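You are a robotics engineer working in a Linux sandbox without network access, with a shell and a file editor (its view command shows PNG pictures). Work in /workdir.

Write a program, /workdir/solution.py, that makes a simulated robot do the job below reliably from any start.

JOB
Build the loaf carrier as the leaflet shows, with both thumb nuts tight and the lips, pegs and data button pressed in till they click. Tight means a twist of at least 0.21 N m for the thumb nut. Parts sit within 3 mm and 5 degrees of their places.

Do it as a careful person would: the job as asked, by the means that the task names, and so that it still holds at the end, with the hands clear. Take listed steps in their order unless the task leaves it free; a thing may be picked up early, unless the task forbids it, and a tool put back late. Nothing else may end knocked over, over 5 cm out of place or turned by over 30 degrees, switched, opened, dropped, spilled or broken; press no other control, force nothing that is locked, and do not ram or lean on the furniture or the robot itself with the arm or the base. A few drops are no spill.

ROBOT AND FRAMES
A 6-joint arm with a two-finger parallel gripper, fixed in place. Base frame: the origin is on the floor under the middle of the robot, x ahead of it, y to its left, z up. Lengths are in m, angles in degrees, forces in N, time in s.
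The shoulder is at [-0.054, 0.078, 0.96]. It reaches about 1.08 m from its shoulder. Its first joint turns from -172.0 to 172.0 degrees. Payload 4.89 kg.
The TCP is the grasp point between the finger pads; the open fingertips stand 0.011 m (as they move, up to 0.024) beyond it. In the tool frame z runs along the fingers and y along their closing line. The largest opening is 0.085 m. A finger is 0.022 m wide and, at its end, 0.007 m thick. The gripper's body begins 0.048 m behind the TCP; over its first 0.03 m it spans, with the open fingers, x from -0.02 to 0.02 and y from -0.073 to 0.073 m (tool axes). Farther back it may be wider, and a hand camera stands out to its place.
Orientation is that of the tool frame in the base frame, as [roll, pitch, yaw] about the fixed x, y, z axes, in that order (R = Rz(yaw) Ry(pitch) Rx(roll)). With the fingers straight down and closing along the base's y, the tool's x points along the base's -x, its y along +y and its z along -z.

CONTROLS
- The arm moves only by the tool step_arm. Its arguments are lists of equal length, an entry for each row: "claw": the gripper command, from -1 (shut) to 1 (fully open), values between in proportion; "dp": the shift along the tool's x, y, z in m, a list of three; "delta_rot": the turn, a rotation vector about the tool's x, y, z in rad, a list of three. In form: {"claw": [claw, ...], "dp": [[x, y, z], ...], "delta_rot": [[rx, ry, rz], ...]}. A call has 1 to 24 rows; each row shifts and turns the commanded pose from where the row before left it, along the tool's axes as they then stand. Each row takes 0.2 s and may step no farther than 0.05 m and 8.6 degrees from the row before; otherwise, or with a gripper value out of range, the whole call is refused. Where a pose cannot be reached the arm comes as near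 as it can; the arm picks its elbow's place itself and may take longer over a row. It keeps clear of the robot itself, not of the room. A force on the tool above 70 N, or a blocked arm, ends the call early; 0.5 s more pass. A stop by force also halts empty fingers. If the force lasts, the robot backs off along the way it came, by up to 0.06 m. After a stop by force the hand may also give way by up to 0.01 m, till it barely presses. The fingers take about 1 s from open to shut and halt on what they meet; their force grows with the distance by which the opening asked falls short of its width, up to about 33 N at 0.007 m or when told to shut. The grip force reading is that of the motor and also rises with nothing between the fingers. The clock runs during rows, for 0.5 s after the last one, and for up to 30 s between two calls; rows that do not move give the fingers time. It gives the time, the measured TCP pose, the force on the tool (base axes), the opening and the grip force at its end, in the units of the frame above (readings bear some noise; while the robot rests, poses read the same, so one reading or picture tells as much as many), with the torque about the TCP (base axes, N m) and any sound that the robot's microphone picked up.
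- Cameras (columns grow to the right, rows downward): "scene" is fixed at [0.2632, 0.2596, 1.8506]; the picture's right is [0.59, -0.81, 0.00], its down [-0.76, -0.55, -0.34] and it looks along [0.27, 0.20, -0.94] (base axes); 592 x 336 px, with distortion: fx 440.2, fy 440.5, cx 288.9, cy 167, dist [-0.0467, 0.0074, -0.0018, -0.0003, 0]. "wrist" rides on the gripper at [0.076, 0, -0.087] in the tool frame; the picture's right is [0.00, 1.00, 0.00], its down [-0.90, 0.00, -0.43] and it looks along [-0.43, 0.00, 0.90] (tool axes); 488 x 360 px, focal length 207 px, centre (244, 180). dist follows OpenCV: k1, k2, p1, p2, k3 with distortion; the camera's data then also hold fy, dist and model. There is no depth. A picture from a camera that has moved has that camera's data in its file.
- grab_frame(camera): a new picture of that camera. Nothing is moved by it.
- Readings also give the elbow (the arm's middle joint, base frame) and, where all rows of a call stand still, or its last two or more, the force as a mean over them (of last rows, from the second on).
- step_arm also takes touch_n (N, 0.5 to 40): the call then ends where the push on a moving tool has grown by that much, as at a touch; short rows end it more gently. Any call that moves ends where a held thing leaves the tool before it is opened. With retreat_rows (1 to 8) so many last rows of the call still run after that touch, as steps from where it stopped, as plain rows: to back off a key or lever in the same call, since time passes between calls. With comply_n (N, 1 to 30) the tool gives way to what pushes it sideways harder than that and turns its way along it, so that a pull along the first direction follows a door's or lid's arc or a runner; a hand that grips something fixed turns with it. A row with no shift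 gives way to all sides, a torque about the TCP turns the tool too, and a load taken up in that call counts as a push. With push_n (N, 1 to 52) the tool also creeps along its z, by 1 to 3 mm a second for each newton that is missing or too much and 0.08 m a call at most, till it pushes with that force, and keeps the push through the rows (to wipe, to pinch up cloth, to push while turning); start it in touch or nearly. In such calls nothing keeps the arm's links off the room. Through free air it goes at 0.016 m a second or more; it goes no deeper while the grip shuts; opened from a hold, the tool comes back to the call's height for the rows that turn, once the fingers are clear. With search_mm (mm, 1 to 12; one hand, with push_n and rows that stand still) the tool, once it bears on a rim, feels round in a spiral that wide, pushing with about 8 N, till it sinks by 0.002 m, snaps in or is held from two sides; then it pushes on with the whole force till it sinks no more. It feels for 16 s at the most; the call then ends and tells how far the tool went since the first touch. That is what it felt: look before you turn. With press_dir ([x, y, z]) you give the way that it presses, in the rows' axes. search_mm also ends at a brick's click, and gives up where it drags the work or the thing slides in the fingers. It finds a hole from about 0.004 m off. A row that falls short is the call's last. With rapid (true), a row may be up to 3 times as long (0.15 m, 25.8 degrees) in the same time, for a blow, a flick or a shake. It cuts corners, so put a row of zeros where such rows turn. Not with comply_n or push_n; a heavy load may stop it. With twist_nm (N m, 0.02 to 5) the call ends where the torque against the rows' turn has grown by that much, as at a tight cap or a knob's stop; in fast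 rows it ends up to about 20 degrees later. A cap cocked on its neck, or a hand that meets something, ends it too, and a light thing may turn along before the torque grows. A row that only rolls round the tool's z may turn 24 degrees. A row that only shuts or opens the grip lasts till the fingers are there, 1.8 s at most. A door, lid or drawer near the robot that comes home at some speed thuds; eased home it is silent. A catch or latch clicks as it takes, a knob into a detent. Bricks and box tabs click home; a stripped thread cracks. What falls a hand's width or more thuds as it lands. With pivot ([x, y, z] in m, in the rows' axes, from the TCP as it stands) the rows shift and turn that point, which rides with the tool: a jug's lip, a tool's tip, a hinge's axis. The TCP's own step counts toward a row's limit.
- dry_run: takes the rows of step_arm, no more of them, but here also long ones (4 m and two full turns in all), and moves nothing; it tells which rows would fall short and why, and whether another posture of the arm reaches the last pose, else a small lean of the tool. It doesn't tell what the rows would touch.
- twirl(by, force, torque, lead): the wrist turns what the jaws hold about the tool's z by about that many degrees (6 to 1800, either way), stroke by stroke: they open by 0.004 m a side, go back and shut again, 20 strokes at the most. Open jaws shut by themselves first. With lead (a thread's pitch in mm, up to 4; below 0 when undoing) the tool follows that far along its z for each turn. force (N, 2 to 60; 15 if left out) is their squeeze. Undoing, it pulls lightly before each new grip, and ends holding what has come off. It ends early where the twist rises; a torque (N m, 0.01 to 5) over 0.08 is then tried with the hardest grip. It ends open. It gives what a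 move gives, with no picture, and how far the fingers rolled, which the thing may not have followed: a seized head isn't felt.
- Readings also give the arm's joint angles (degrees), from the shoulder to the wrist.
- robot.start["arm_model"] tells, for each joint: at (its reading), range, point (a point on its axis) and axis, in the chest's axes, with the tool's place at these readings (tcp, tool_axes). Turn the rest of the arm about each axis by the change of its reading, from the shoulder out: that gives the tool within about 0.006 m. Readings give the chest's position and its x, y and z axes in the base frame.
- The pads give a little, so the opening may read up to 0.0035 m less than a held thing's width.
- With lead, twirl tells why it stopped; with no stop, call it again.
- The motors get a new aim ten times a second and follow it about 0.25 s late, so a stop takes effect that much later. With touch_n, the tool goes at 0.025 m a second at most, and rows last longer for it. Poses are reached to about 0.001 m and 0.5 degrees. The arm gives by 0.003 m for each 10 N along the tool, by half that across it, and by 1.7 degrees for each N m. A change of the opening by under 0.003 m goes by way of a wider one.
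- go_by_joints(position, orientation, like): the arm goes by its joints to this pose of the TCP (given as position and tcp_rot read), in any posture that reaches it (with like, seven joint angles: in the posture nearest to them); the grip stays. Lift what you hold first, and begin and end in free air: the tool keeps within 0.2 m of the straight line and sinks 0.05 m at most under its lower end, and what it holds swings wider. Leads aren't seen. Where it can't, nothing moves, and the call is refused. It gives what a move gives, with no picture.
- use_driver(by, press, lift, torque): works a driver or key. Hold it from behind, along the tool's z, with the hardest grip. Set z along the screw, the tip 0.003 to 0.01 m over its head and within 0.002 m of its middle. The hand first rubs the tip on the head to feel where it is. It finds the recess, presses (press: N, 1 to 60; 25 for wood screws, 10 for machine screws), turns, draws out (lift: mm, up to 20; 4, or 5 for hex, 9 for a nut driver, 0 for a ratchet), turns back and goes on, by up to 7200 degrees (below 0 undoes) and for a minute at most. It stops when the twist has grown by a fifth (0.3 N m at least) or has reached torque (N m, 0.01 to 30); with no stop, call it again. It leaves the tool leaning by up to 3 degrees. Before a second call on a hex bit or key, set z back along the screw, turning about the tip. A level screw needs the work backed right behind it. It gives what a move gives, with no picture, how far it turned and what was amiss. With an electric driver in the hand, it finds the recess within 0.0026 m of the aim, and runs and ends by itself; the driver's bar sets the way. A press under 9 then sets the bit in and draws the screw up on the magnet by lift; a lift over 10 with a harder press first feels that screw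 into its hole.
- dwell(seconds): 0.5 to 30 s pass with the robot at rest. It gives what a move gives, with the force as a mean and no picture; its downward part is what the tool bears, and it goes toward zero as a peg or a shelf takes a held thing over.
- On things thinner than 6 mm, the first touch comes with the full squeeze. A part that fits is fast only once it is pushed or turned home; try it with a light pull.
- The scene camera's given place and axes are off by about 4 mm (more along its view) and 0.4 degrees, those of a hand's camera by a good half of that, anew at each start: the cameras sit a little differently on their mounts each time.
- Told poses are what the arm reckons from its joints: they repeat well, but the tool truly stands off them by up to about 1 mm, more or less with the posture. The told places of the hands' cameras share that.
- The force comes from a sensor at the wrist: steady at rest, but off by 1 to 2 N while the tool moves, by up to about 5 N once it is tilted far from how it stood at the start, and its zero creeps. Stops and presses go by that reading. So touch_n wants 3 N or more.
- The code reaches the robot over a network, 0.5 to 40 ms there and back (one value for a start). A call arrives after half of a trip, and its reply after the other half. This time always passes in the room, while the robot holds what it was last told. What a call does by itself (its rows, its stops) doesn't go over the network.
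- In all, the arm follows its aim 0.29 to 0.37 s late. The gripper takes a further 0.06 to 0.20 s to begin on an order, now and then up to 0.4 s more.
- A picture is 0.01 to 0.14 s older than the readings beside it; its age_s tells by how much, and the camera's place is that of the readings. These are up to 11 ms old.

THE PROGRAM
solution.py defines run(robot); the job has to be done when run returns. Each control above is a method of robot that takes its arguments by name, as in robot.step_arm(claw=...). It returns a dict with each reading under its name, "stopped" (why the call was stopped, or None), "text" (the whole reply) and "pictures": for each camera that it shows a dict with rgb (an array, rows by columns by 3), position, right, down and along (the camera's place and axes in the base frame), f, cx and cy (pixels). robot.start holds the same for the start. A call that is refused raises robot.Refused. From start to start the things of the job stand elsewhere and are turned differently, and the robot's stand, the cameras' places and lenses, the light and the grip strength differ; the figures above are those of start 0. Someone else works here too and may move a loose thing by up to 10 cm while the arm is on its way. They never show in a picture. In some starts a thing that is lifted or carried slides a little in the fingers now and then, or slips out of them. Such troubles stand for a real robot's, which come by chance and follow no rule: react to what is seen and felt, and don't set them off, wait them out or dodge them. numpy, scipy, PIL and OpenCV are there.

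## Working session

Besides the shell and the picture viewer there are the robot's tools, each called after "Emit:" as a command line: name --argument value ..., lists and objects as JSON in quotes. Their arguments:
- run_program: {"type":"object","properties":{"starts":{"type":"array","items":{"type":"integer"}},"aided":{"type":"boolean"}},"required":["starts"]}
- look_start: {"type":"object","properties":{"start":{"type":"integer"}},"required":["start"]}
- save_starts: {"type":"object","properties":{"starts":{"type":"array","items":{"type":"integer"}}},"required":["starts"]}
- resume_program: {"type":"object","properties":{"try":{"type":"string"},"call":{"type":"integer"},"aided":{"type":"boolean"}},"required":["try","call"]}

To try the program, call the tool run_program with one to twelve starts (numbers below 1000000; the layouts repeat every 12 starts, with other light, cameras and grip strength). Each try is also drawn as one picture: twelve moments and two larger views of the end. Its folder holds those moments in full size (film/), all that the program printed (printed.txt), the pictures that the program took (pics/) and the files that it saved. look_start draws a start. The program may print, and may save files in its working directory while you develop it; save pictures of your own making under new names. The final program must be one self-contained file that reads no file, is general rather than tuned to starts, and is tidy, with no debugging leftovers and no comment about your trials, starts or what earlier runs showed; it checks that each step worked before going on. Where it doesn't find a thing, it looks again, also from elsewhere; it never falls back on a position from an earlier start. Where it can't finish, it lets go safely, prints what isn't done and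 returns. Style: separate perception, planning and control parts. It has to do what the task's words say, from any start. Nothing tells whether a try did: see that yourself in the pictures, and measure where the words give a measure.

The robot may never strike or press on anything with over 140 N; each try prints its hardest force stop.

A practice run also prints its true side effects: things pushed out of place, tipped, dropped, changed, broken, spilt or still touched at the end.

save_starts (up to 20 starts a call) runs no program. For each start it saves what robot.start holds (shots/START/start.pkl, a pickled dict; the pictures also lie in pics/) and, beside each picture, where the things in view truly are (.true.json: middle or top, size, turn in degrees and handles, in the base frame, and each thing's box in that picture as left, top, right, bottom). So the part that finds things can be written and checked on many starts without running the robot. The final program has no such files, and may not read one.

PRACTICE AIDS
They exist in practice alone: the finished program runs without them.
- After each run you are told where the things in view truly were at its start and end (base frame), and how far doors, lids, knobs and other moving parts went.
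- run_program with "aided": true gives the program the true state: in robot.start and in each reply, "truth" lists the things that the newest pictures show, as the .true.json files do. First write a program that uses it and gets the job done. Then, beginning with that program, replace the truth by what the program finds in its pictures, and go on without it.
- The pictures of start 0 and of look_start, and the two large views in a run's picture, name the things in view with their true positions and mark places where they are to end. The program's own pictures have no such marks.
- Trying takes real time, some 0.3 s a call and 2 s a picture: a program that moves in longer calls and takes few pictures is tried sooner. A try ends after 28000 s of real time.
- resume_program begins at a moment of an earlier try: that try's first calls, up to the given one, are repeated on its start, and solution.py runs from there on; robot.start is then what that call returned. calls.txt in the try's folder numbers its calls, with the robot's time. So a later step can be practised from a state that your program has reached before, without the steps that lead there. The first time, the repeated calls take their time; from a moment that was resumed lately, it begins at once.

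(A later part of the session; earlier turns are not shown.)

Emit:
run_program --starts '[132,133,134,135,136,137,140,141]' --aided true

```text
start 132: the program ran to its end; ended at 2135 s after 1002 calls; force stops 0; side effects: none; picture: runs/030_start132/film.png
truly, at the start (base frame, m): carrier floor middle [0.656, 0.44, 0.819], turned -89.0 degrees; end plate middle [0.66, 0.81, 0.802], turned -90.0 degrees; divider middle [0.49, 0.81, 0.787], turned -90.0 degrees; end plate middle [0.66, 0.73, 0.802], turned -90.0 degrees; divider middle [0.49, 0.73, 0.787], turned -90.0 degrees; fence rod middle [0.615, 0.138, 0.814], turned -90.0 degrees; fence rod middle [0.615, 0.08, 0.814], turned -90.0 degrees; fence rod middle [0.615, 0.022, 0.814], turned -90.0 degrees; fence rod middle [0.675, 0.138, 0.814], turned -90.0 degrees; fence rod middle [0.675, 0.08, 0.814], turned -90.0 degrees; fence rod middle [0.675, 0.022, 0.814], turned -90.0 degrees; top rail middle [0.455, 0.425, 0.756], turned -90.0 degrees; lip strip middle [0.399, 0.695, 0.748], turned -87.0 degrees; lip strip middle [0.486, 0.655, 0.748], turned 2.0 degrees; lip strip middle [0.52, 0.299, 0.748], turned 74.0 degrees; thumb nut middle [0.419, 0.415, 0.749], turned -143.0 degrees
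truly, at the end (base frame, m): carrier floor middle [0.646, 0.426, 0.819], turned -87.0 degrees; end plate middle [0.637, 0.621, 0.815], turned -87.0 degrees; divider middle [0.639, 0.49, 0.788], turned -87.0 degrees; end plate middle [0.655, 0.23, 0.815], turned -87.0 degrees; divider middle [0.645, 0.362, 0.788], turned -87.0 degrees; fence rod middle [0.688, 0.524, 0.815], turned -57.0 degrees; fence rod middle [0.699, 0.268, 0.815], turned -16.0 degrees; fence rod middle [0.696, 0.332, 0.815], turned -72.0 degrees; fence rod middle [0.691, 0.46, 0.815], turned -42.0 degrees; top rail middle [0.693, 0.428, 0.877], turned -87.0 degrees; lip strip middle [0.579, 0.552, 0.771], turned -94.0 degrees; lip strip middle [0.589, 0.423, 0.765], turned 92.0 degrees; lip strip middle [0.595, 0.296, 0.765], turned 92.0 degrees; thumb nut middle [0.701, 0.232, 0.898], turned 115.0 degrees; lifting peg middle [0.513, -0.036, 0.75], turned -100.0 degrees; thumb nut middle [0.684, 0.624, 0.898], turned 37.0 degrees
#44 Setback: a part has slipped in the fingers.
#163 Setback: a part has slipped in the fingers.
#205 Setback: a part has slipped in the fingers.
#230 Setback: the divider does not look as expected.
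#241 Setback: the divider does not look as expected.
#416 Setback: the divider could not be taken where it lay.
#520 Setback: a part has slipped in the fingers.
#559 Setback: the rod is not seen in its place.
#591 Setback: a part has slipped in the fingers.
#821 Setback: the nut does not look as expected.
#863 Setback: a part has slipped in the fingers.
#892 Setback: the button could not be taken where it lay.
#907 Setback: the button could not be taken where it lay.
#921 Setback: the button could not be taken where it lay.
#944 Setback: the button could not be taken where it lay.
#963 Setback: the button could not be taken where it lay.
#987 Setback: the button is held askew.
#992 Setback: the button has been put down unsteadily.
#1000 Stopping: dev limit
#1002 Not mounted and fast: 1 x button, 2 x peg.
#1002 END t2135 calls 1002

start 133: the program ran to its end; ended at 1032 s after 473 calls; force stops 0; side effects: none; picture: runs/030_start133/film.png
truly, at the start (base frame, m): carrier floor middle [0.752, 0.402, 0.819], turned -89.0 degrees; end plate middle [0.76, 0.76, 0.802], turned -90.0 degrees; divider middle [0.59, 0.76, 0.787], turned -90.0 degrees; end plate middle [0.76, 0.68, 0.802], turned -90.0 degrees; divider middle [0.59, 0.68, 0.787], turned -90.0 degrees; fence rod middle [0.715, 0.088, 0.814], turned -90.0 degrees; fence rod middle [0.715, 0.03, 0.814], turned -90.0 degrees; fence rod middle [0.715, -0.028, 0.814], turned -90.0 degrees; fence rod middle [0.775, 0.088, 0.814], turned -90.0 degrees; fence rod middle [0.775, 0.03, 0.814], turned -90.0 degrees; fence rod middle [0.775, -0.028, 0.814], turned -90.0 degrees; top rail middle [0.555, 0.375, 0.756], turned -90.0 degrees; lip strip middle [0.623, 0.502, 0.748], turned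 -87.0 degrees; lip strip middle [0.883, 0.588, 0.748], turned -84.0 degrees; lip strip middle [0.85, 0.216, 0.748], turned 82.0 degrees; thumb nut middle [0.703, -0.106, 0.749], turned -62.0 degrees
truly, at the end (base frame, m): carrier floor middle [0.715, 0.382, 0.819], turned -79.0 degrees; end plate middle [0.754, 0.191, 0.815], turned -79.0 degrees; divider middle [0.699, 0.444, 0.788], turned 101.0 degrees; end plate middle [0.835, 0.464, 0.748], turned 10.0 degrees; divider middle [0.723, 0.319, 0.788], turned -79.0 degrees; fence rod middle [0.715, -0.028, 0.814], turned -90.0 degrees; fence rod middle [0.775, -0.028, 0.814], turned -90.0 degrees; top rail middle [0.555, 0.375, 0.756], turned -90.0 degrees; lip strip middle [0.635, 0.497, 0.765], turned -79.0 degrees; lip strip middle [0.684, 0.246, 0.765], turned -79.0 degrees; lip strip middle [0.659, 0.371, 0.765], turned 101.0 degrees; thumb nut middle [0.703, -0.106, 0.749], turned -62.0 degrees; leaflet middle [0.995, 0.287, 0.873], turned -92.0 degrees
#45 Setback: a part has slipped in the fingers.
#194 Setback: a part has slipped in the fingers.
#257 Setback: the end plate could not be taken where it lay.
#276 Setback: the end plate could not be taken where it lay.
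#295 Setback: the end plate could not be taken where it lay.
#314 Setback: the end plate could not be taken where it lay.
#333 Setback: the end plate could not be taken where it lay.
#353 Setback: the end plate could not be taken where it lay.
#372 Setback: the end plate could not be taken where it lay.
#392 Setback: the end plate could not be taken where it lay.
#412 Setback: the end plate could not be taken where it lay.
#431 Setback: the end plate could not be taken where it lay.
#445 Setback: the end plate could not be taken where it lay.
#458 Setback: the end plate could not be taken where it lay.
#471 Setback: the end plate could not be taken where it lay.
#471 Stopping: skip the end plate could not be mounted
#473 Not mounted and fast: 1 x end plate, 6 x rod, 1 x rail, 2 x nut, 1 x button, 2 x peg.
#473 END t1032 calls 473

start 134: the program ran to its end; ended at 2041 s after 1008 calls; force stops 0; side effects: wc divider1 on the floor; wc nut1 on the floor; picture: runs/030_start134/film.png
truly, at the start (base frame, m): carrier floor middle [0.65, 0.425, 0.819], turned -90.0 degrees; end plate middle [0.66, 0.81, 0.802], turned -90.0 degrees; divider middle [0.49, 0.81, 0.787], turned -90.0 degrees; end plate middle [0.66, 0.73, 0.802], turned -90.0 degrees; divider middle [0.49, 0.73, 0.787], turned -90.0 degrees; fence rod middle [0.615, 0.138, 0.814], turned -90.0 degrees; fence rod middle [0.615, 0.08, 0.814], turned -90.0 degrees; fence rod middle [0.615, 0.022, 0.814], turned -90.0 degrees; fence rod middle [0.675, 0.138, 0.814], turned -90.0 degrees; fence rod middle [0.675, 0.08, 0.814], turned -90.0 degrees; fence rod middle [0.675, 0.022, 0.814], turned -90.0 degrees; top rail middle [0.455, 0.425, 0.756], turned -90.0 degrees; lip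 strip middle [0.497, 0.901, 0.748], turned -53.0 degrees; lip strip middle [0.612, 0.652, 0.748], turned -177.0 degrees; lip strip middle [0.67, 0.183, 0.748], turned 159.0 degrees; thumb nut middle [0.623, -0.019, 0.749], turned -115.0 degrees
truly, at the end (base frame, m): carrier floor middle [0.646, 0.423, 0.819], turned -89.0 degrees; end plate middle [0.642, 0.618, 0.815], turned -89.0 degrees; divider middle [0.491, 0.81, 0.787], turned -90.0 degrees; end plate middle [0.65, 0.227, 0.815], turned -89.0 degrees; divider middle [-0.477, 0.576, 0.04], turned -91.0 degrees; fence rod middle [0.693, 0.392, 0.815], turned -75.0 degrees; fence rod middle [0.691, 0.456, 0.815], turned -75.0 degrees; fence rod middle [0.69, 0.52, 0.815], turned -93.0 degrees; fence rod middle [0.695, 0.264, 0.815], turned -29.0 degrees; fence rod middle [0.689, 0.583, 0.815], turned -29.0 degrees; fence rod middle [0.694, 0.328, 0.815], turned -59.0 degrees; top rail middle [0.691, 0.423, 0.877], turned -89.0 degrees; lip strip middle [0.591, 0.294, 0.765], turned -89.0 degrees; lip strip middle [0.589, 0.422, 0.765], turned -89.0 degrees; lip strip middle [0.586, 0.55, 0.765], turned -89.0 degrees; thumb nut middle [0.696, 0.228, 0.898], turned -112.0 degrees
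#61 Setback: a part has slipped in the fingers.
#147 Setback: a part has slipped in the fingers.
#263 Stopping: skip a divider is nowhere to be seen
#288 Setback: the end plate is out of reach or blocked.
#323 Setback: a part has slipped in the fingers.
#328 Setback: a part has slipped in the fingers.
#360 Setback: a part has slipped in the fingers.
#424 Setback: a part has slipped in the fingers.
#426 Setback: a part has slipped in the fingers.
#552 Setback: a part has slipped in the fingers.
#686 Setback: the nut could not be taken where it lay.
#686 Setback: the nut could not be taken where it lay.
#686 Setback: the nut could not be taken where it lay.
#787 Setback: the nut could not be taken where it lay.
#787 Setback: the nut could not be taken where it lay.
#787 Setback: the nut could not be taken where it lay.
#889 Stopping: skip a nut is nowhere to be seen
#891 Setback: the button does not look as expected.
#939 Setback: a part has slipped in the fingers.
#1008 The loaf carrier is built.
#1008 END t2041 calls 1008

start 135: the program ran to its end; ended at 1597 s after 833 calls; force stops 0; side effects: none; picture: runs/030_start135/film.png
truly, at the start (base frame, m): carrier floor middle [0.714, 0.358, 0.819], turned -89.0 degrees; end plate middle [0.71, 0.76, 0.802], turned -90.0 degrees; divider middle [0.54, 0.76, 0.787], turned -90.0 degrees; end plate middle [0.71, 0.68, 0.802], turned -90.0 degrees; divider middle [0.54, 0.68, 0.787], turned -90.0 degrees; fence rod middle [0.665, 0.088, 0.814], turned -90.0 degrees; fence rod middle [0.665, 0.03, 0.814], turned -90.0 degrees; fence rod middle [0.665, -0.028, 0.814], turned -90.0 degrees; fence rod middle [0.725, 0.088, 0.814], turned -90.0 degrees; fence rod middle [0.725, 0.03, 0.814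], turned -90.0 degrees; fence rod middle [0.725, -0.028, 0.814], turned -90.0 degrees; top rail middle [0.505, 0.375, 0.756], turned -90.0 degrees; lip strip middle [0.582, 0.521, 0.748], turned -112.0 degrees; lip strip middle [0.814, 0.224, 0.748], turned -91.0 degrees; lip strip middle [0.579, -0.127, 0.748], turned -38.0 degrees; thumb nut middle [0.544, 0.042, 0.765], turned -18.0 degrees
truly, at the end (base frame, m): carrier floor middle [0.709, 0.357, 0.819], turned -87.0 degrees; end plate middle [0.7, 0.552, 0.815], turned -87.0 degrees; divider middle [0.708, 0.293, 0.788], turned 93.0 degrees; end plate middle [0.717, 0.161, 0.815], turned -88.0 degrees; divider middle [0.702, 0.421, 0.788], turned -87.0 degrees; fence rod middle [0.748, 0.518, 0.815], turned -11.0 degrees; fence rod middle [0.754, 0.391, 0.815], turned -58.0 degrees; fence rod middle [0.751, 0.454, 0.815], turned -57.0 degrees; fence rod middle [0.76, 0.263, 0.815], turned -2.0 degrees; fence rod middle [0.757, 0.327, 0.815], turned -20.0 degrees; top rail middle [0.755, 0.358, 0.877], turned -87.0 degrees; lip strip middle [0.652, 0.354, 0.765], turned -87.0 degrees; lip strip middle [0.658, 0.226, 0.765], turned -87.0 degrees; lip strip middle [0.646, 0.482, 0.765], turned 92.0 degrees; thumb nut middle [0.746, 0.554, 0.898], turned -70.0 degrees; lifting peg middle [0.752, 0.422, 0.891], turned 122.0 degrees
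#53 Setback: a part has slipped in the fingers.
#145 Setback: a part has slipped in the fingers.
#279 Setback: a part has slipped in the fingers.
#379 Setback: a part has slipped in the fingers.
#658 Setback: a part has slipped in the fingers.
#725 Setback: a part has slipped in the fingers.
#833 The loaf carrier is built.
#833 END t1597 calls 833

start 136: the program ran to its end; ended at 1896 s after 866 calls; force stops 0; side effects: none; picture: runs/030_start136/film.png
truly, at the start (base frame, m): carrier floor middle [0.75, 0.375, 0.819], turned -90.0 degrees; end plate middle [0.76, 0.76, 0.802], turned -90.0 degrees; divider middle [0.59, 0.76, 0.787], turned -90.0 degrees; end plate middle [0.76, 0.68, 0.802], turned -90.0 degrees; divider middle [0.59, 0.68, 0.787], turned -90.0 degrees; fence rod middle [0.715, 0.088, 0.814], turned -90.0 degrees; fence rod middle [0.715, 0.03, 0.814], turned -90.0 degrees; fence rod middle [0.715, -0.028, 0.814], turned -90.0 degrees; fence rod middle [0.775, 0.088, 0.814], turned -90.0 degrees; fence rod middle [0.775, 0.03, 0.814], turned -90.0 degrees; fence rod middle [0.775, -0.028, 0.814], turned -90.0 degrees; top rail middle [0.555, 0.375, 0.756], turned -90.0 degrees; lip strip middle [0.628, 0.616, 0.748], turned 169.0 degrees; lip strip middle [0.617, 0.415, 0.748], turned -66.0 degrees; lip strip middle [0.926, 0.126, 0.748], turned -1.0 degrees; thumb nut middle [0.82, -0.063, 0.749], turned 0.0 degrees
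truly, at the end (base frame, m): carrier floor middle [0.726, 0.36, 0.819], turned -83.0 degrees; end plate middle [0.702, 0.554, 0.815], turned -84.0 degrees; divider middle [0.714, 0.423, 0.788], turned 97.0 degrees; end plate middle [0.748, 0.165, 0.815], turned -84.0 degrees; divider middle [0.729, 0.296, 0.788], turned -83.0 degrees; fence rod middle [0.775, 0.333, 0.815], turned -134.0 degrees; fence rod middle [0.721, 0.132, 0.746], turned 93.0 degrees; fence rod middle [0.76, 0.461, 0.815], turned -53.0 degrees; fence rod middle [0.792, 0.088, 0.813], turned -80.0 degrees; fence rod middle [0.782, 0.269, 0.815], turned -93.0 degrees; fence rod middle [0.767, 0.397, 0.815], turned -53.0 degrees; top rail middle [0.617, 0.401, 0.744], turned -85.0 degrees; lip strip middle [0.669, 0.353, 0.765], turned -83.0 degrees; lip strip middle [0.654, 0.48, 0.765], turned -83.0 degrees; lip strip middle [0.684, 0.226, 0.765], turned 97.0 degrees; thumb nut middle [0.82, -0.063, 0.749], turned 0.0 degrees
#76 Setback: a part has slipped in the fingers.
#229 Setback: a part has slipped in the fingers.
#288 Setback: the rod does not look as expected.
#388 Setback: a part has slipped in the fingers.
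#461 Setback: the rod could not be taken where it lay.
#461 Setback: the rod could not be taken where it lay.
#475 Setback: the rod could not be taken where it lay.
#475 Setback: the rod could not be taken where it lay.
#489 Setback: the rod could not be taken where it lay.
#590 Stopping: skip a rod is nowhere to be seen
#600 Setback: a part has slipped in the fingers.
#628 Setback: the rail could not be taken where it lay.
#647 Setback: the rail could not be taken where it lay.
#667 Setback: the rail could not be taken where it lay.
#686 Setback: the rail could not be taken where it lay.
#706 Setback: the rail could not be taken where it lay.
#726 Setback: the rail could not be taken where it lay.
#746 Setback: the rail could not be taken where it lay.
#765 Setback: the rail could not be taken where it lay.
#785 Setback: the rail could not be taken where it lay.
#805 Setback: the rail could not be taken where it lay.
#825 Setback: the rail could not be taken where it lay.
#844 Setback: the rail could not be taken where it lay.
#864 Setback: the rail could not be taken where it lay.
#864 Stopping: skip the rail could not be mounted
#866 Not mounted and fast: 1 x rail, 2 x nut, 1 x button, 2 x peg.
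#866 END t1896 calls 866

start 137: the program ran to its end; ended at 1158 s after 450 calls; force stops 0; side effects: none; picture: runs/030_start137/film.png
truly, at the start (base frame, m): carrier floor middle [0.654, 0.462, 0.819], turned -91.0 degrees; end plate middle [0.66, 0.81, 0.802], turned -90.0 degrees; divider middle [0.49, 0.81, 0.787], turned -90.0 degrees; end plate middle [0.66, 0.73, 0.802], turned -90.0 degrees; divider middle [0.49, 0.73, 0.787], turned -90.0 degrees; fence rod middle [0.615, 0.138, 0.814], turned -90.0 degrees; fence rod middle [0.615, 0.08, 0.814], turned -90.0 degrees; fence rod middle [0.615, 0.022, 0.814], turned -90.0 degrees; fence rod middle [0.675, 0.138, 0.814], turned -90.0 degrees; fence rod middle [0.675, 0.08, 0.814], turned -90.0 degrees; fence rod middle [0.675, 0.022, 0.814], turned -90.0 degrees; top rail middle [0.455, 0.425, 0.756], turned -90.0 degrees; lip strip middle [0.522, 0.603, 0.748], turned -83.0 degrees; lip strip middle [0.546, 0.328, 0.748], turned -84.0 degrees; lip strip middle [0.838, 0.094, 0.748], turned -50.0 degrees; thumb nut middle [0.508, 0.072, 0.765], turned -172.0 degrees
truly, at the end (base frame, m): carrier floor middle [0.634, 0.441, 0.819], turned -86.0 degrees; end plate middle [0.648, 0.245, 0.815], turned -86.0 degrees; divider middle [0.626, 0.505, 0.788], turned 94.0 degrees; end plate middle [0.659, 0.693, 0.791], turned -90.0 degrees; divider middle [0.635, 0.378, 0.788], turned -86.0 degrees; fence rod middle [0.615, 0.138, 0.814], turned -90.0 degrees; fence rod middle [0.615, 0.08, 0.814], turned -90.0 degrees; fence rod middle [0.615, 0.022, 0.814], turned -90.0 degrees; fence rod middle [0.675, 0.138, 0.814], turned -90.0 degrees; fence rod middle [0.675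, 0.08, 0.814], turned -90.0 degrees; fence rod middle [0.675, 0.022, 0.814], turned -90.0 degrees; top rail middle [0.455, 0.425, 0.756], turned -90.0 degrees; lip strip middle [0.577, 0.437, 0.765], turned -86.0 degrees; lip strip middle [0.569, 0.565, 0.765], turned -86.0 degrees; lip strip middle [0.586, 0.31, 0.765], turned 94.0 degrees; thumb nut middle [0.508, 0.072, 0.765], turned -172.0 degrees
#61 Setback: a part has slipped in the fingers.
#167 Setback: a part has slipped in the fingers.
#276 Setback: the end plate could not be taken where it lay.
#296 Setback: the end plate could not be taken where it lay.
#316 Setback: the end plate could not be taken where it lay.
#334 Setback: the end plate could not be taken where it lay.
#449 Stopping: skip a end plate is nowhere to be seen
#450 Not mounted and fast: 1 x end plate, 6 x rod, 1 x rail, 2 x nut, 1 x button, 2 x peg.
#450 END t1158 calls 450

start 140: the program ran to its end; ended at 1091 s after 537 calls; force stops 0; side effects: none; picture: runs/030_start140/film.png
truly, at the start (base frame, m): carrier floor middle [0.634, 0.499, 0.819], turned -88.0 degrees; end plate middle [0.66, 0.86, 0.802], turned -90.0 degrees; divider middle [0.49, 0.86, 0.787], turned -90.0 degrees; end plate middle [0.66, 0.78, 0.802], turned -90.0 degrees; divider middle [0.49, 0.78, 0.787], turned -90.0 degrees; fence rod middle [0.615, 0.188, 0.814], turned -90.0 degrees; fence rod middle [0.615, 0.13, 0.814], turned -90.0 degrees; fence rod middle [0.615, 0.072, 0.814], turned -90.0 degrees; fence rod middle [0.675, 0.188, 0.814], turned -90.0 degrees; fence rod middle [0.675, 0.13, 0.814], turned -90.0 degrees; fence rod middle [0.675, 0.072, 0.814], turned -90.0 degrees; top rail middle [0.455, 0.475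, 0.756], turned -90.0 degrees; lip strip middle [0.514, 0.541, 0.748], turned -98.0 degrees; lip strip middle [0.397, 0.597, 0.748], turned -74.0 degrees; lip strip middle [0.519, 0.366, 0.748], turned -69.0 degrees; thumb nut middle [0.449, 0.009, 0.749], turned -74.0 degrees
truly, at the end (base frame, m): carrier floor middle [0.614, 0.469, 0.819], turned -84.0 degrees; end plate middle [0.594, 0.665, 0.815], turned -84.0 degrees; divider middle [0.603, 0.532, 0.788], turned -84.0 degrees; end plate middle [0.635, 0.275, 0.815], turned -84.0 degrees; divider middle [0.617, 0.405, 0.788], turned -84.0 degrees; fence rod middle [0.643, 0.634, 0.815], turned 5.0 degrees; fence rod middle [0.656, 0.506, 0.815], turned -54.0 degrees; fence rod middle [0.65, 0.569, 0.815], turned -54.0 degrees; fence rod middle [0.67, 0.379, 0.815], turned -69.0 degrees; fence rod middle [0.663, 0.442, 0.815], turned -69.0 degrees; fence rod middle [0.676, 0.315, 0.815], turned -178.0 degrees; top rail middle [0.503, 0.474, 0.751], turned -90.0 degrees; lip strip middle [0.557, 0.463, 0.765], turned -84.0 degrees; lip strip middle [0.544, 0.591, 0.765], turned -84.0 degrees; lip strip middle [0.571, 0.336, 0.765], turned -84.0 degrees; thumb nut middle [0.449, 0.009, 0.749], turned -74.0 degrees
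#76 Setback: a part has slipped in the fingers.
#247 Setback: a part has slipped in the fingers.
#289 Setback: a part has slipped in the fingers.
#426 Setback: a part has slipped in the fingers.
#459 Setback: a part has slipped in the fingers.
#495 Setback: the peg is held askew.
#497 Setback: there is no free way.
#499 Setback: there is no free way.
#501 Setback: there is no free way.
#503 Setback: there is no free way.
#505 Setback: there is no free way.
#507 Setback: there is no free way.
#509 Setback: there is no free way.
#511 Setback: there is no free way.
#513 Setback: there is no free way.
#515 Setback: there is no free way.
#517 Setback: there is no free way.
#517 Stopping: skip the rail could not be mounted
#519 Setback: there is no free way.
#521 Setback: there is no free way.
#523 Setback: there is no free way.
#525 Setback: there is no free way.
#537 Not mounted and fast: 1 x rail, 2 x nut, 1 x button, 2 x peg.
#537 END t1091 calls 537

start 141: the program ran to its end; ended at 2147 s after 968 calls; force stops 0; side effects: wc rod5 on the floor; picture: runs/030_start141/film.png
truly, at the start (base frame, m): carrier floor middle [0.581, 0.119, 0.819], turned -90.0 degrees; end plate middle [0.61, 0.51, 0.802], turned -90.0 degrees; divider middle [0.44, 0.51, 0.787], turned -90.0 degrees; end plate middle [0.61, 0.43, 0.802], turned -90.0 degrees; divider middle [0.44, 0.43, 0.787], turned -90.0 degrees; fence rod middle [0.565, -0.162, 0.814], turned -90.0 degrees; fence rod middle [0.565, -0.22, 0.814], turned -90.0 degrees; fence rod middle [0.565, -0.278, 0.814], turned -90.0 degrees; fence rod middle [0.625, -0.162, 0.814], turned -90.0 degrees; fence rod middle [0.625, -0.22, 0.814], turned -90.0 degrees; fence rod middle [0.625, -0.278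, 0.814], turned -90.0 degrees; top rail middle [0.405, 0.125, 0.756], turned -90.0 degrees; lip strip middle [0.655, 0.358, 0.748], turned -172.0 degrees; lip strip middle [0.462, 0.258, 0.748], turned -74.0 degrees; lip strip middle [0.356, 0.228, 0.748], turned 88.0 degrees; thumb nut middle [0.624, -0.121, 0.749], turned 179.0 degrees
truly, at the end (base frame, m): carrier floor middle [0.581, 0.119, 0.819], turned -90.0 degrees; end plate middle [0.582, -0.076, 0.815], turned -90.0 degrees; divider middle [0.577, 0.056, 0.788], turned -90.0 degrees; end plate middle [0.58, 0.315, 0.815], turned -90.0 degrees; divider middle [0.576, 0.183, 0.788], turned -90.0 degrees; fence rod middle [0.627, 0.152, 0.815], turned -60.0 degrees; fence rod middle [0.626, 0.215, 0.815], turned -30.0 degrees; fence rod middle [0.627, 0.088, 0.815], turned -45.0 degrees; fence rod middle [0.627, 0.024, 0.815], turned -73.0 degrees; fence rod middle [0.626, 0.28, 0.815], turned -78.0 degrees; top rail middle [0.626, 0.12, 0.877], turned -90.0 degrees; lip strip middle [0.524, -0.009, 0.765], turned 90.0 degrees; lip strip middle [0.523, 0.247, 0.765], turned -90.0 degrees; lip strip middle [0.524, 0.119, 0.765], turned -90.0 degrees; thumb nut middle [0.626, 0.316, 0.898], turned 25.0 degrees; lifting peg middle [0.554, -0.123, 0.754], turned 149.0 degrees
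#45 Setback: a part has slipped in the fingers.
#103 Setback: the lip could not be taken where it lay.
#275 Setback: a part has slipped in the fingers.
#300 Setback: a part has slipped in the fingers.
#333 Setback: a part has slipped in the fingers.
#365 Setback: a part has slipped in the fingers.
#413 Setback: the rod could not be taken where it lay.
#428 Setback: the rod could not be taken where it lay.
#442 Setback: the rod could not be taken where it lay.
#568 Setback: the rod could not be taken where it lay.
#582 Setback: the rod could not be taken where it lay.
#596 Setback: the rod could not be taken where it lay.
#660 Setback: the rod cannot be put down as it is held.
#666 Setback: the rod has been put down unsteadily.
#705 Setback: the rod keeps moving in the fingers.
#716 Setback: the rod is not seen as it was put.
#744 Setback: the rod is not seen as it was put.
#744 Stopping: skip the rod could not be mounted
#753 Setback: a part has slipped in the fingers.
#774 Setback: the rail could not be taken where it lay.
#794 Setback: the rail could not be taken where it lay.
#873 Setback: the nut does not look as expected.
#943 Setback: a part has slipped in the fingers.
#966 Stopping: dev limit
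#968 Not mounted and fast: 2 x peg.
#968 END t2147 calls 968
```

```bash
cd /workdir && cat lg.sh seg.sh && for s in 133 137; do echo "--- $s"; grep -E "^==|Setback|^ found|reconsidered" runs/030_start$s/log.txt | awk '/DROPPED end plate/{p=1} p' | cut -c1-185 | head -24; done
```

```text
#!/bin/sh
f=runs/$1/log.txt; [ -f $f ] || f=runs/$1/printed.txt
grep -E "^(==|Setback|Stopping|Not |The loaf|END|Trace|[A-Za-z]*Error| SEARCH)|slid=True|thud|pop|crack|out of reach" $f | grep -v LOCATE | sed -E 's/ \[ *-?0\. +-?0\. +/ [/; s/TRUE-believed/TB/; s/  +/ /g' | cut -c1-${2:-130}
#!/bin/sh
f=runs/$1/log.txt; [ -f $f ] || f=runs/$1/printed.txt
awk -v a=$2 -v b=$3 '/^  #[0-9]+ /{n=substr($1,2)+0} n>=a && n<=b' $f | grep -v -e " pic$" -e "^ was " | sed -E 's/stopped in row //; s/TRUE-believed/TB/; s/touch_n/tn/; s/step_/s/; s/, / /g; s/  +/ /g' | cut -c1-${4:-170}
--- 133
== DROPPED end plate [ 752.  488. 1056.] 8 10
Setback: a part has slipped in the fingers.
== t354 #195 REVIEW [ 752.  487. 1056.]
== t354 #195 LOCATE_FLOOR
 found end plate [750.6 522.9 764.2] [96.3  4.1 68.6] m0.86 (24.4s)
 reconsidered True end plate [750.3 522.9 764.3] [96.3  4.1 68.7] m0.86 TRUE-believed [0.1 0.5 1. ] yaw -169.0 tilt 96
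== t413 #217 CARRY end plate [759.5 759.  743.9] [ 0.  -0.   0.2] m0.00 -> plate rack cost 4.6 lean 55 open 32
== t441 #234 CARRY end plate [607.7 719.1 755.9] [ 0.   0.  -0.3] m0.63 -> floor cost 0.3 lean 7 open 32
== t476 #252 RAKE end plate [750.3 522.9 764.3] [96.3  4.1 68.7] m0.86 by [-24.  10.   0.] force 0
Setback: the end plate could not be taken where it lay.
== t491 #257 REVIEW [804. 501. 758.]
== t491 #257 LOCATE_FLOOR
 reconsidered True end plate [733.2 532.8 767.1] [97.2  4.9 68. ] m0.87 TRUE-believed [0.7 0.3 1.2] yaw -169.0 tilt 97 (14.3s)
 found 
== t515 #271 RAKE end plate [733.2 532.8 767.1] [97.2  4.9 68. ] m0.87 by [-16.  21.   0.] force 0
Setback: the end plate could not be taken where it lay.
== t542 #276 REVIEW [786. 511. 760.]
== t542 #276 LOCATE_FLOOR
 reconsidered True end plate [729.7 534.6 767.1] [97.2  4.9 70.3] m0.86 TRUE-believed [0.3 0.5 1.2] yaw -169.0 tilt 98
 found 
== t570 #290 RAKE end plate [729.7 534.6 767.1] [97.2  4.9 70.3] m0.86 by [-17.  20.   0.] force 0
Setback: the end plate could not be taken where it lay.
== t584 #295 REVIEW [784. 515. 760.]
== t584 #295 LOCATE_FLOOR
--- 137
== DROPPED end plate [ 646.  709. 1054.] 4 6
Setback: a part has slipped in the fingers.
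== t314 #168 REVIEW [ 646.  709. 1054.]
 reconsidered True end plate [659.2 810.4 743.4] [0.  0.  0.1] m0.84 TRUE-believed [ 0.8 -0.4  0.6] yaw -90.0 tilt 0
 found  (57.7s)
== t325 #176 SEARCH
 found  (31.0s)
 reconsidered True end plate [659.1 810.  743.4] [0.  0.  0.3] m0.87 TRUE-believed [ 0.9 -0.   0.6] yaw -90.0 tilt 0
 found end plate [665.  741.  763.9] [57.3 -2.7 -3. ] m0.34 (43.1s)
 reconsidered True end plate [664.9 741.1 763.9] [57.3 -2.7 -2.9] m0.34 TRUE-believed [-1.   0.6 -4.2] yaw -90.0 tilt 48 (19.0s)
== t557 #251 CARRY end plate [659.1 810.  743.4] [0.  0.  0.3] m0.87 -> floor cost 3.6 lean 55 open 32
== t616 #271 RAKE end plate [664.9 741.1 763.9] [57.3 -2.7 -2.9] m0.34 by [-55. -79.   0.] force 0
Setback: the end plate could not be taken where it lay.
== t635 #276 REVIEW [661. 692. 795.]
== t635 #276 LOCATE_FLOOR
 reconsidered True end plate [663.3 742.5 763.9] [57.3 -2.7 -1.3] m0.34 TRUE-believed [-0.7 -0.8 -4.2] yaw -90.0 tilt 48 (19.2s)
 found 
== t662 #291 RAKE end plate [663.3 742.5 763.9] [57.3 -2.7 -1.3] m0.34 by [-52. -80.   0.] force 0
Setback: the end plate could not be taken where it lay.
== t699 #296 REVIEW [661. 694. 795.]
== t699 #296 LOCATE_FLOOR
 reconsidered True end plate [660.8 743.1 763.8] [57.3 -2.7 -0.1] m0.34 TRUE-believed [-0.2 -1.3 -4.2] yaw -90.0 tilt 49 (23.0s)
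 found 
== t727 #311 RAKE end plate [660.8 743.1 763.8] [57.3 -2.7 -0.1] m0.34 by [-51. -82.   0.] force 0
```

```bash
cd /workdir && cat t31.py; grep -n "pic" runs/030_start133/log.txt | awk -F'#' '{print $2}' | awk '$1>455 && $1<475{printf $1" "}'; echo; grep "pic" runs/030_start137/log.txt | awk -F'#' '{print $2}' | awk '$1>166 && $1<178{printf $1" "}'; echo;  grep "pic" runs/030_start136/log.txt | awk -F'#' '{print $2}' | awk '$1>600 && $1<625{printf $1" "}'; echo; grep "pic" runs/030_start140/log.txt | awk -F'#' '{print $2}' | awk '$1>459 && $1<497{printf $1" "}'; echo; for s in 132 134 136 140 141; do echo "--- $s"; grep -E "^== (DROP|.*(RAKE|SEARCH))|held thing left|^ found ." runs/030_start$s/log.txt | sed -E 's/  +/ /g' | cut -c1-125; done
```

```text
# raw pictures: t31.py run:call ...
from rp import *
ims=[]; C={}
for spec in sys.argv[1:]:
    name,ns=spec.split(':')
    R=C.setdefault(name,Run(name))
    for n in ns.split(','):
        n=min(k for k in R.pics if k>=int(n)); im=R.view(n).rgb[:,:,::-1].copy(); cv2.putText(im,'%s:%d'%(name[-2:],n),(5,15),0,0.5,(0,255,255),1); ims.append(im)
pack(ims,W=1970)
460 462 464 466 
170 172 174 176 
603 605 607 609 611 613 615 617 619 621 623 
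462 464 466 468 470 472 474 476 478 480 482 484 487 
--- 132
 found lip [520.2 298.1 740.3] [ -0. 0. -15.6] m0.88 | lip [486.5 654.6 739.9] [ -0. 0. -88.2] m0.87 | lip [399.3 693.7 739.9
== DROPPED lip [563. 447. 842.] 4 6
 found lip [535. 348.6 746.3] [160.5 -90. 0. ] m0.82 (1.8s)
== DROPPED peg [541. 22. 915.] 8 10
 found peg [502.9 -34.1 749.5] [11.1 90. 0. ] m0.69
== DROPPED divider [531. 633. 902.] 3 5
 found divider [490.5 730.2 759.6] [ 90. -0. 180.] m0.84 (1.6s)
 found (24.5s)
== t485 #249 SEARCH
 found (22.7s)
 found (18.7s)
 found divider [454.4 841.9 760.9] [90. -0. 92.8] m0.39 (16.4s)
== t882 #411 RAKE divider [486.2 844.6 815.9] [-172.8 3.1 5.2] m0.32 by [-26. 49. 0.] force 0
== DROPPED rod [ 639. 190. 1046.] 7 9
 found rod [503.9 147.2 762. ] [18. 90. 0.] m0.58 (3.5s)
 found rod [685.2 525.4 762.4] [163.9 90. 0. ] m0.53 (6.3s)
== DROPPED rod [572. 322. 987.] 8 10
 found rod [497.4 268.5 746. ] [-81.7 90. 0. ] m0.66 (5.7s)
 found nut [742.4 67.1 738.7] [ 0. -0. -2.] m0.83
== DROPPED button [736. 349. 963.] 6 8
 found button [731.5 297.5 751.4] [81.1 90. 0. ] m0.71
== t1769 #886 RAKE button [731.5 297.7 751.4] [179.5 90. 98.7] m0.74 by [12. 2. 0.] force 5
 found button [738.7 294.3 756.1] [-180. -0. 180.] m0.73
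== t2003 #958 RAKE button [738.7 294.3 756.1] [-180. 0. 178.] m0.75 by [ 25. -17. 0.] force 12
--- 134
 found lip [670.6 182.7 739.8] [-0. 0. 68.9] m0.88 | lip [497.3 902.1 739.7] [ 0. -0. 36.8] m0.86 | lip [612.2 652.8 740.2] [
== DROPPED lip [569. 651. 934.] 3 5
 found lip [610.4 652.1 740.5] [ 0. 0. -84.2] m0.89 (2.2s)
== DROPPED divider [611. 438. 908.] 8 10
 found (10.8s)
== t317 #162 SEARCH
 found (7.2s)
 found (14.9s)
 found (12.3s)
== DROPPED rod [635. 312. 944.] 6 8
 found rod [610.2 242.7 762.7] [-31.2 90. 0. ] m0.64 (5.4s)
== DROPPED rod [692. 266. 962.] 4 6
 found rod [719.5 310.3 762.8] [148. 90. 0.] m0.65 (6.4s)
 #426 t895 step_8 [691.4 451.9 927.1] [179.9, -0.6, -151.6] F[-0.4, -0.6, -0.9] T[0.02, -0.04, 0.02] w0.0 stopped in row 4: t
 found rod [691.5 456.3 756.9] [ 0. -0. 1.3] m0.71
== DROPPED nut [668. 233. 990.] 8 10
 found (3.9s)
== t1134 #567 SEARCH
 found (3.4s)
 found (6.3s)
 found nut [1066.9 684.3 761.7] [180. 19. -0.2] m0.41 (4.0s)
== t1389 #686 SEARCH
 found (4.2s)
 found (5.8s)
 found nut [1076.7 696.8 751.7] [ -0. 70.2 118. ] m0.31 (4.1s)
== t1606 #787 SEARCH
 found (3.5s)
 found (5.3s)
 found (4.1s)
 found button [525.4 300.3 752.2] [-84.6 -90. 0. ] m0.68
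== DROPPED peg [526. 236. 903.] 5 7
 found peg [502.9 283. 749.9] [83.7 90. 0. ] m0.67
--- 136
 found lip [616.3 415. 739.9] [ 0. 0. 24.2] m0.90 | lip [627.1 615.8 740.2] [ 0. -0. 78.5] m0.88 | lip [924.2 125.9 739.5] [ 
== DROPPED lip [866. 156. 961.] 6 8
 found lip [930.1 130.8 739.9] [ 0. 0. 68.1] m0.93
== DROPPED rod [ 737. 196. 1030.] 7 9
 found (3.3s)
== t460 #244 SEARCH
 found rod [661.6 130.6 746. ] [-2.5 90. 0. ] m0.68 (6.1s)
== t576 #296 SEARCH
 found (5.2s)
 found rod [943.6 998. 746. ] [ 0.1 90. 0. ] m0.53 (4.8s)
== DROPPED rod [ 774. 153. 1055.] 6 8
 found rod [742.5 156.4 762. ] [99. 90. 0.] m0.51 (5.6s)
== t1015 #489 SEARCH
 found (4.7s)
 found (5.8s)
 found (6.9s)
== DROPPED rail [722. 366. 989.] 6 8
 found rail [618.3 375.3 741.1] [ 0. -0. 4.9] m0.82 (4.3s)
== t1314 #623 RAKE rail [617.3 374. 745.5] [-0. 16.2 4.9] m0.89 by [ 2. -26. 0.] force 0
== t1370 #642 RAKE rail [618.3 373.3 739.6] [ 0. -0. 4.7] m0.91 by [ 4. 26. 0.] force 0
== t1414 #661 RAKE rail [618.5 373.4 739.6] [ 0. -0. 4.6] m0.89 by [-2. 61. 0.] force 0
== t1460 #681 RAKE rail [615.4 424.2 740. ] [ 0. -0. 4.7] m0.91 by [ 4. 15. 0.] force 12
== t1504 #700 RAKE rail [615.5 424.2 739.9] [ 0. -0. 4.7] m0.91 by [ 11. -24. 0.] force 0
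== t1548 #720 RAKE rail [615.5 424.2 739.6] [ 0. -0. 4.7] m0.89 by [ 5. -26. 0.] force 0
== t1595 #740 RAKE rail [618. 422.5 739.7] [ 0. -0. 3.6] m0.92 by [ 0. -15. 0.] force 12
== t1641 #760 RAKE rail [618.6 409.3 740. ] [-0. -0. 3.6] m0.91 by [ 3. 26. 0.] force 0
== t1688 #779 RAKE rail [618.8 409.5 739.7] [ 0. -0. 3.6] m0.91 by [ -1. -26. 0.] force 0
== t1732 #799 RAKE rail [616.4 400.4 739.7] [-0. -0. 4.9] m0.91 by [ 14. -22. 0.] force 0
== t1780 #819 RAKE rail [616.4 400.6 739.8] [ 0. -0. 5.] m0.92 by [ 8. 25. 0.] force 0
== t1828 #839 RAKE rail [616.5 400.6 739.7] [ 0. -0. 4.9] m0.91 by [ 3. 41. 0.] force 0
== t1869 #858 RAKE rail [616.4 400.6 739.6] [ 0. -0. 4.9] m0.91 by [ 6. 25. 0.] force 0
--- 140
 found lip [514.1 541.2 739.6] [ 0. 0. -8.4] m0.85 | lip [397.6 596.6 739.6] [-0. 0. 16.3] m0.82 | lip [518.8 366.3 740.1] [-
== DROPPED nut [662. 199. 967.] 6 8
 found nut [666.3 229.7 739. ] [-0. -0. -2.8] m0.68 (4.2s)
== DROPPED rod [ 623. 229. 1044.] 4 6
 found rod [491.4 175.4 761.9] [-4.4 90. 0. ] m0.57 | nut [ 664.7 -156.2 748. ] [ 0. 38.1 -89.7] m0.52 (7.7s)
== DROPPED rod [ 674. 107. 1052.] 4 6
 found rod [676.7 79.5 761.9] [-158.6 90. 0. ] m0.61 (5.5s)
== DROPPED rail [580. 474. 962.] 5 7
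 found rail [503.9 473.8 742.4] [ 0. 0. -0.1] m0.66 (9.1s)
== DROPPED peg [540. 84. 841.] 7 9
 found nut [ 512.8 -136.6 747.3] [ 0. 26.2 -93. ] m0.52 | peg [542.4 280.8 750. ] [ 63.6 -90. 0. ] m0.62 (1.7s)
--- 141
 found lip [655.6 358. 739.4] [ -0. 0. -81.8] m0.88 | lip [462.6 258.2 740.2] [-0. 0. 15.6] m0.88 | lip [357.1 228.4 739.5] [
== DROPPED lip [465. 240. 841.] 3 5
 found lip [364.9 228.7 739.8] [-0. 0. -2.2] m0.64 (1.6s)
== t203 #98 RAKE lip [364.3 228.9 739.5] [-0. 0. -2.2] m0.87 by [ -5. -14. 0.] force 12
== DROPPED rod [ 626. -150. 1056.] 5 7
 found rod [ 700.6 -113.7 746. ] [102.8 90. 0. ] m0.56 (2.0s)
 #300 t579 step_24 [ 627.1 155. 1082.3] [-179.9, -0.5, -131.8] F[-0.4, 1.3, -0.5] T[-0.1, -0.01, -0.02] w0.0 stopped in row 1
 found rod [532.1 16.8 778.7] [-180. 80.7 149.7] m0.64 (4.8s)
== DROPPED rod [561. -6. 954.] 3 5
 found rod [621.1 -44.9 762.2] [-130.2 90. 0. ] m0.55 (5.2s)
== DROPPED nut [ 767. -239. 819.] 5 7
 found nut [ 743.6 -226.7 758. ] [180. -0. 180.] m0.85
== t841 #407 RAKE rod [554.4 41.1 762.2] [49.5 90. 0. ] m0.56 by [-5. -5. 0.] force 5
 found (5.7s)
== t1029 #456 SEARCH
 found (7.3s)
 found (6.6s)
 found rod [547.1 34.6 762.2] [48.9 90. 0. ] m0.65 (5.4s)
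 found (5.2s)
== t1451 #610 SEARCH
 found rod [619.9 -48.6 778.1] [-131.1 90. 0. ] m0.33 (6.7s)
== DROPPED rail [ 584. 120. 1000.] 6 8
 found rail [495.1 123. 739.2] [ 0. -0. 0.4] m0.95 (3.1s)
== t1761 #768 RAKE rail [495.1 123. 739.2] [ 0. -0. 0.4] m0.95 by [-17. -10. 0.] force 12
== t1815 #788 RAKE rail [478.7 113.7 739.1] [-0. -0. 0.1] m0.92 by [-4. 31. 0.] force 0
== DROPPED peg [559. -96. 946.] 8 10
 found peg [ 552. -132.3 756.3] [ 180. 70.6 -109.2] m0.65 (2.7s)
```

```bash
cd /workdir && python3 t31.py 030_start133:210,214,462,466 030_start137:172,176 030_start136:603,615 030_start140:474,487 030_start132:885,955 && echo ok
```

```text
ok
```

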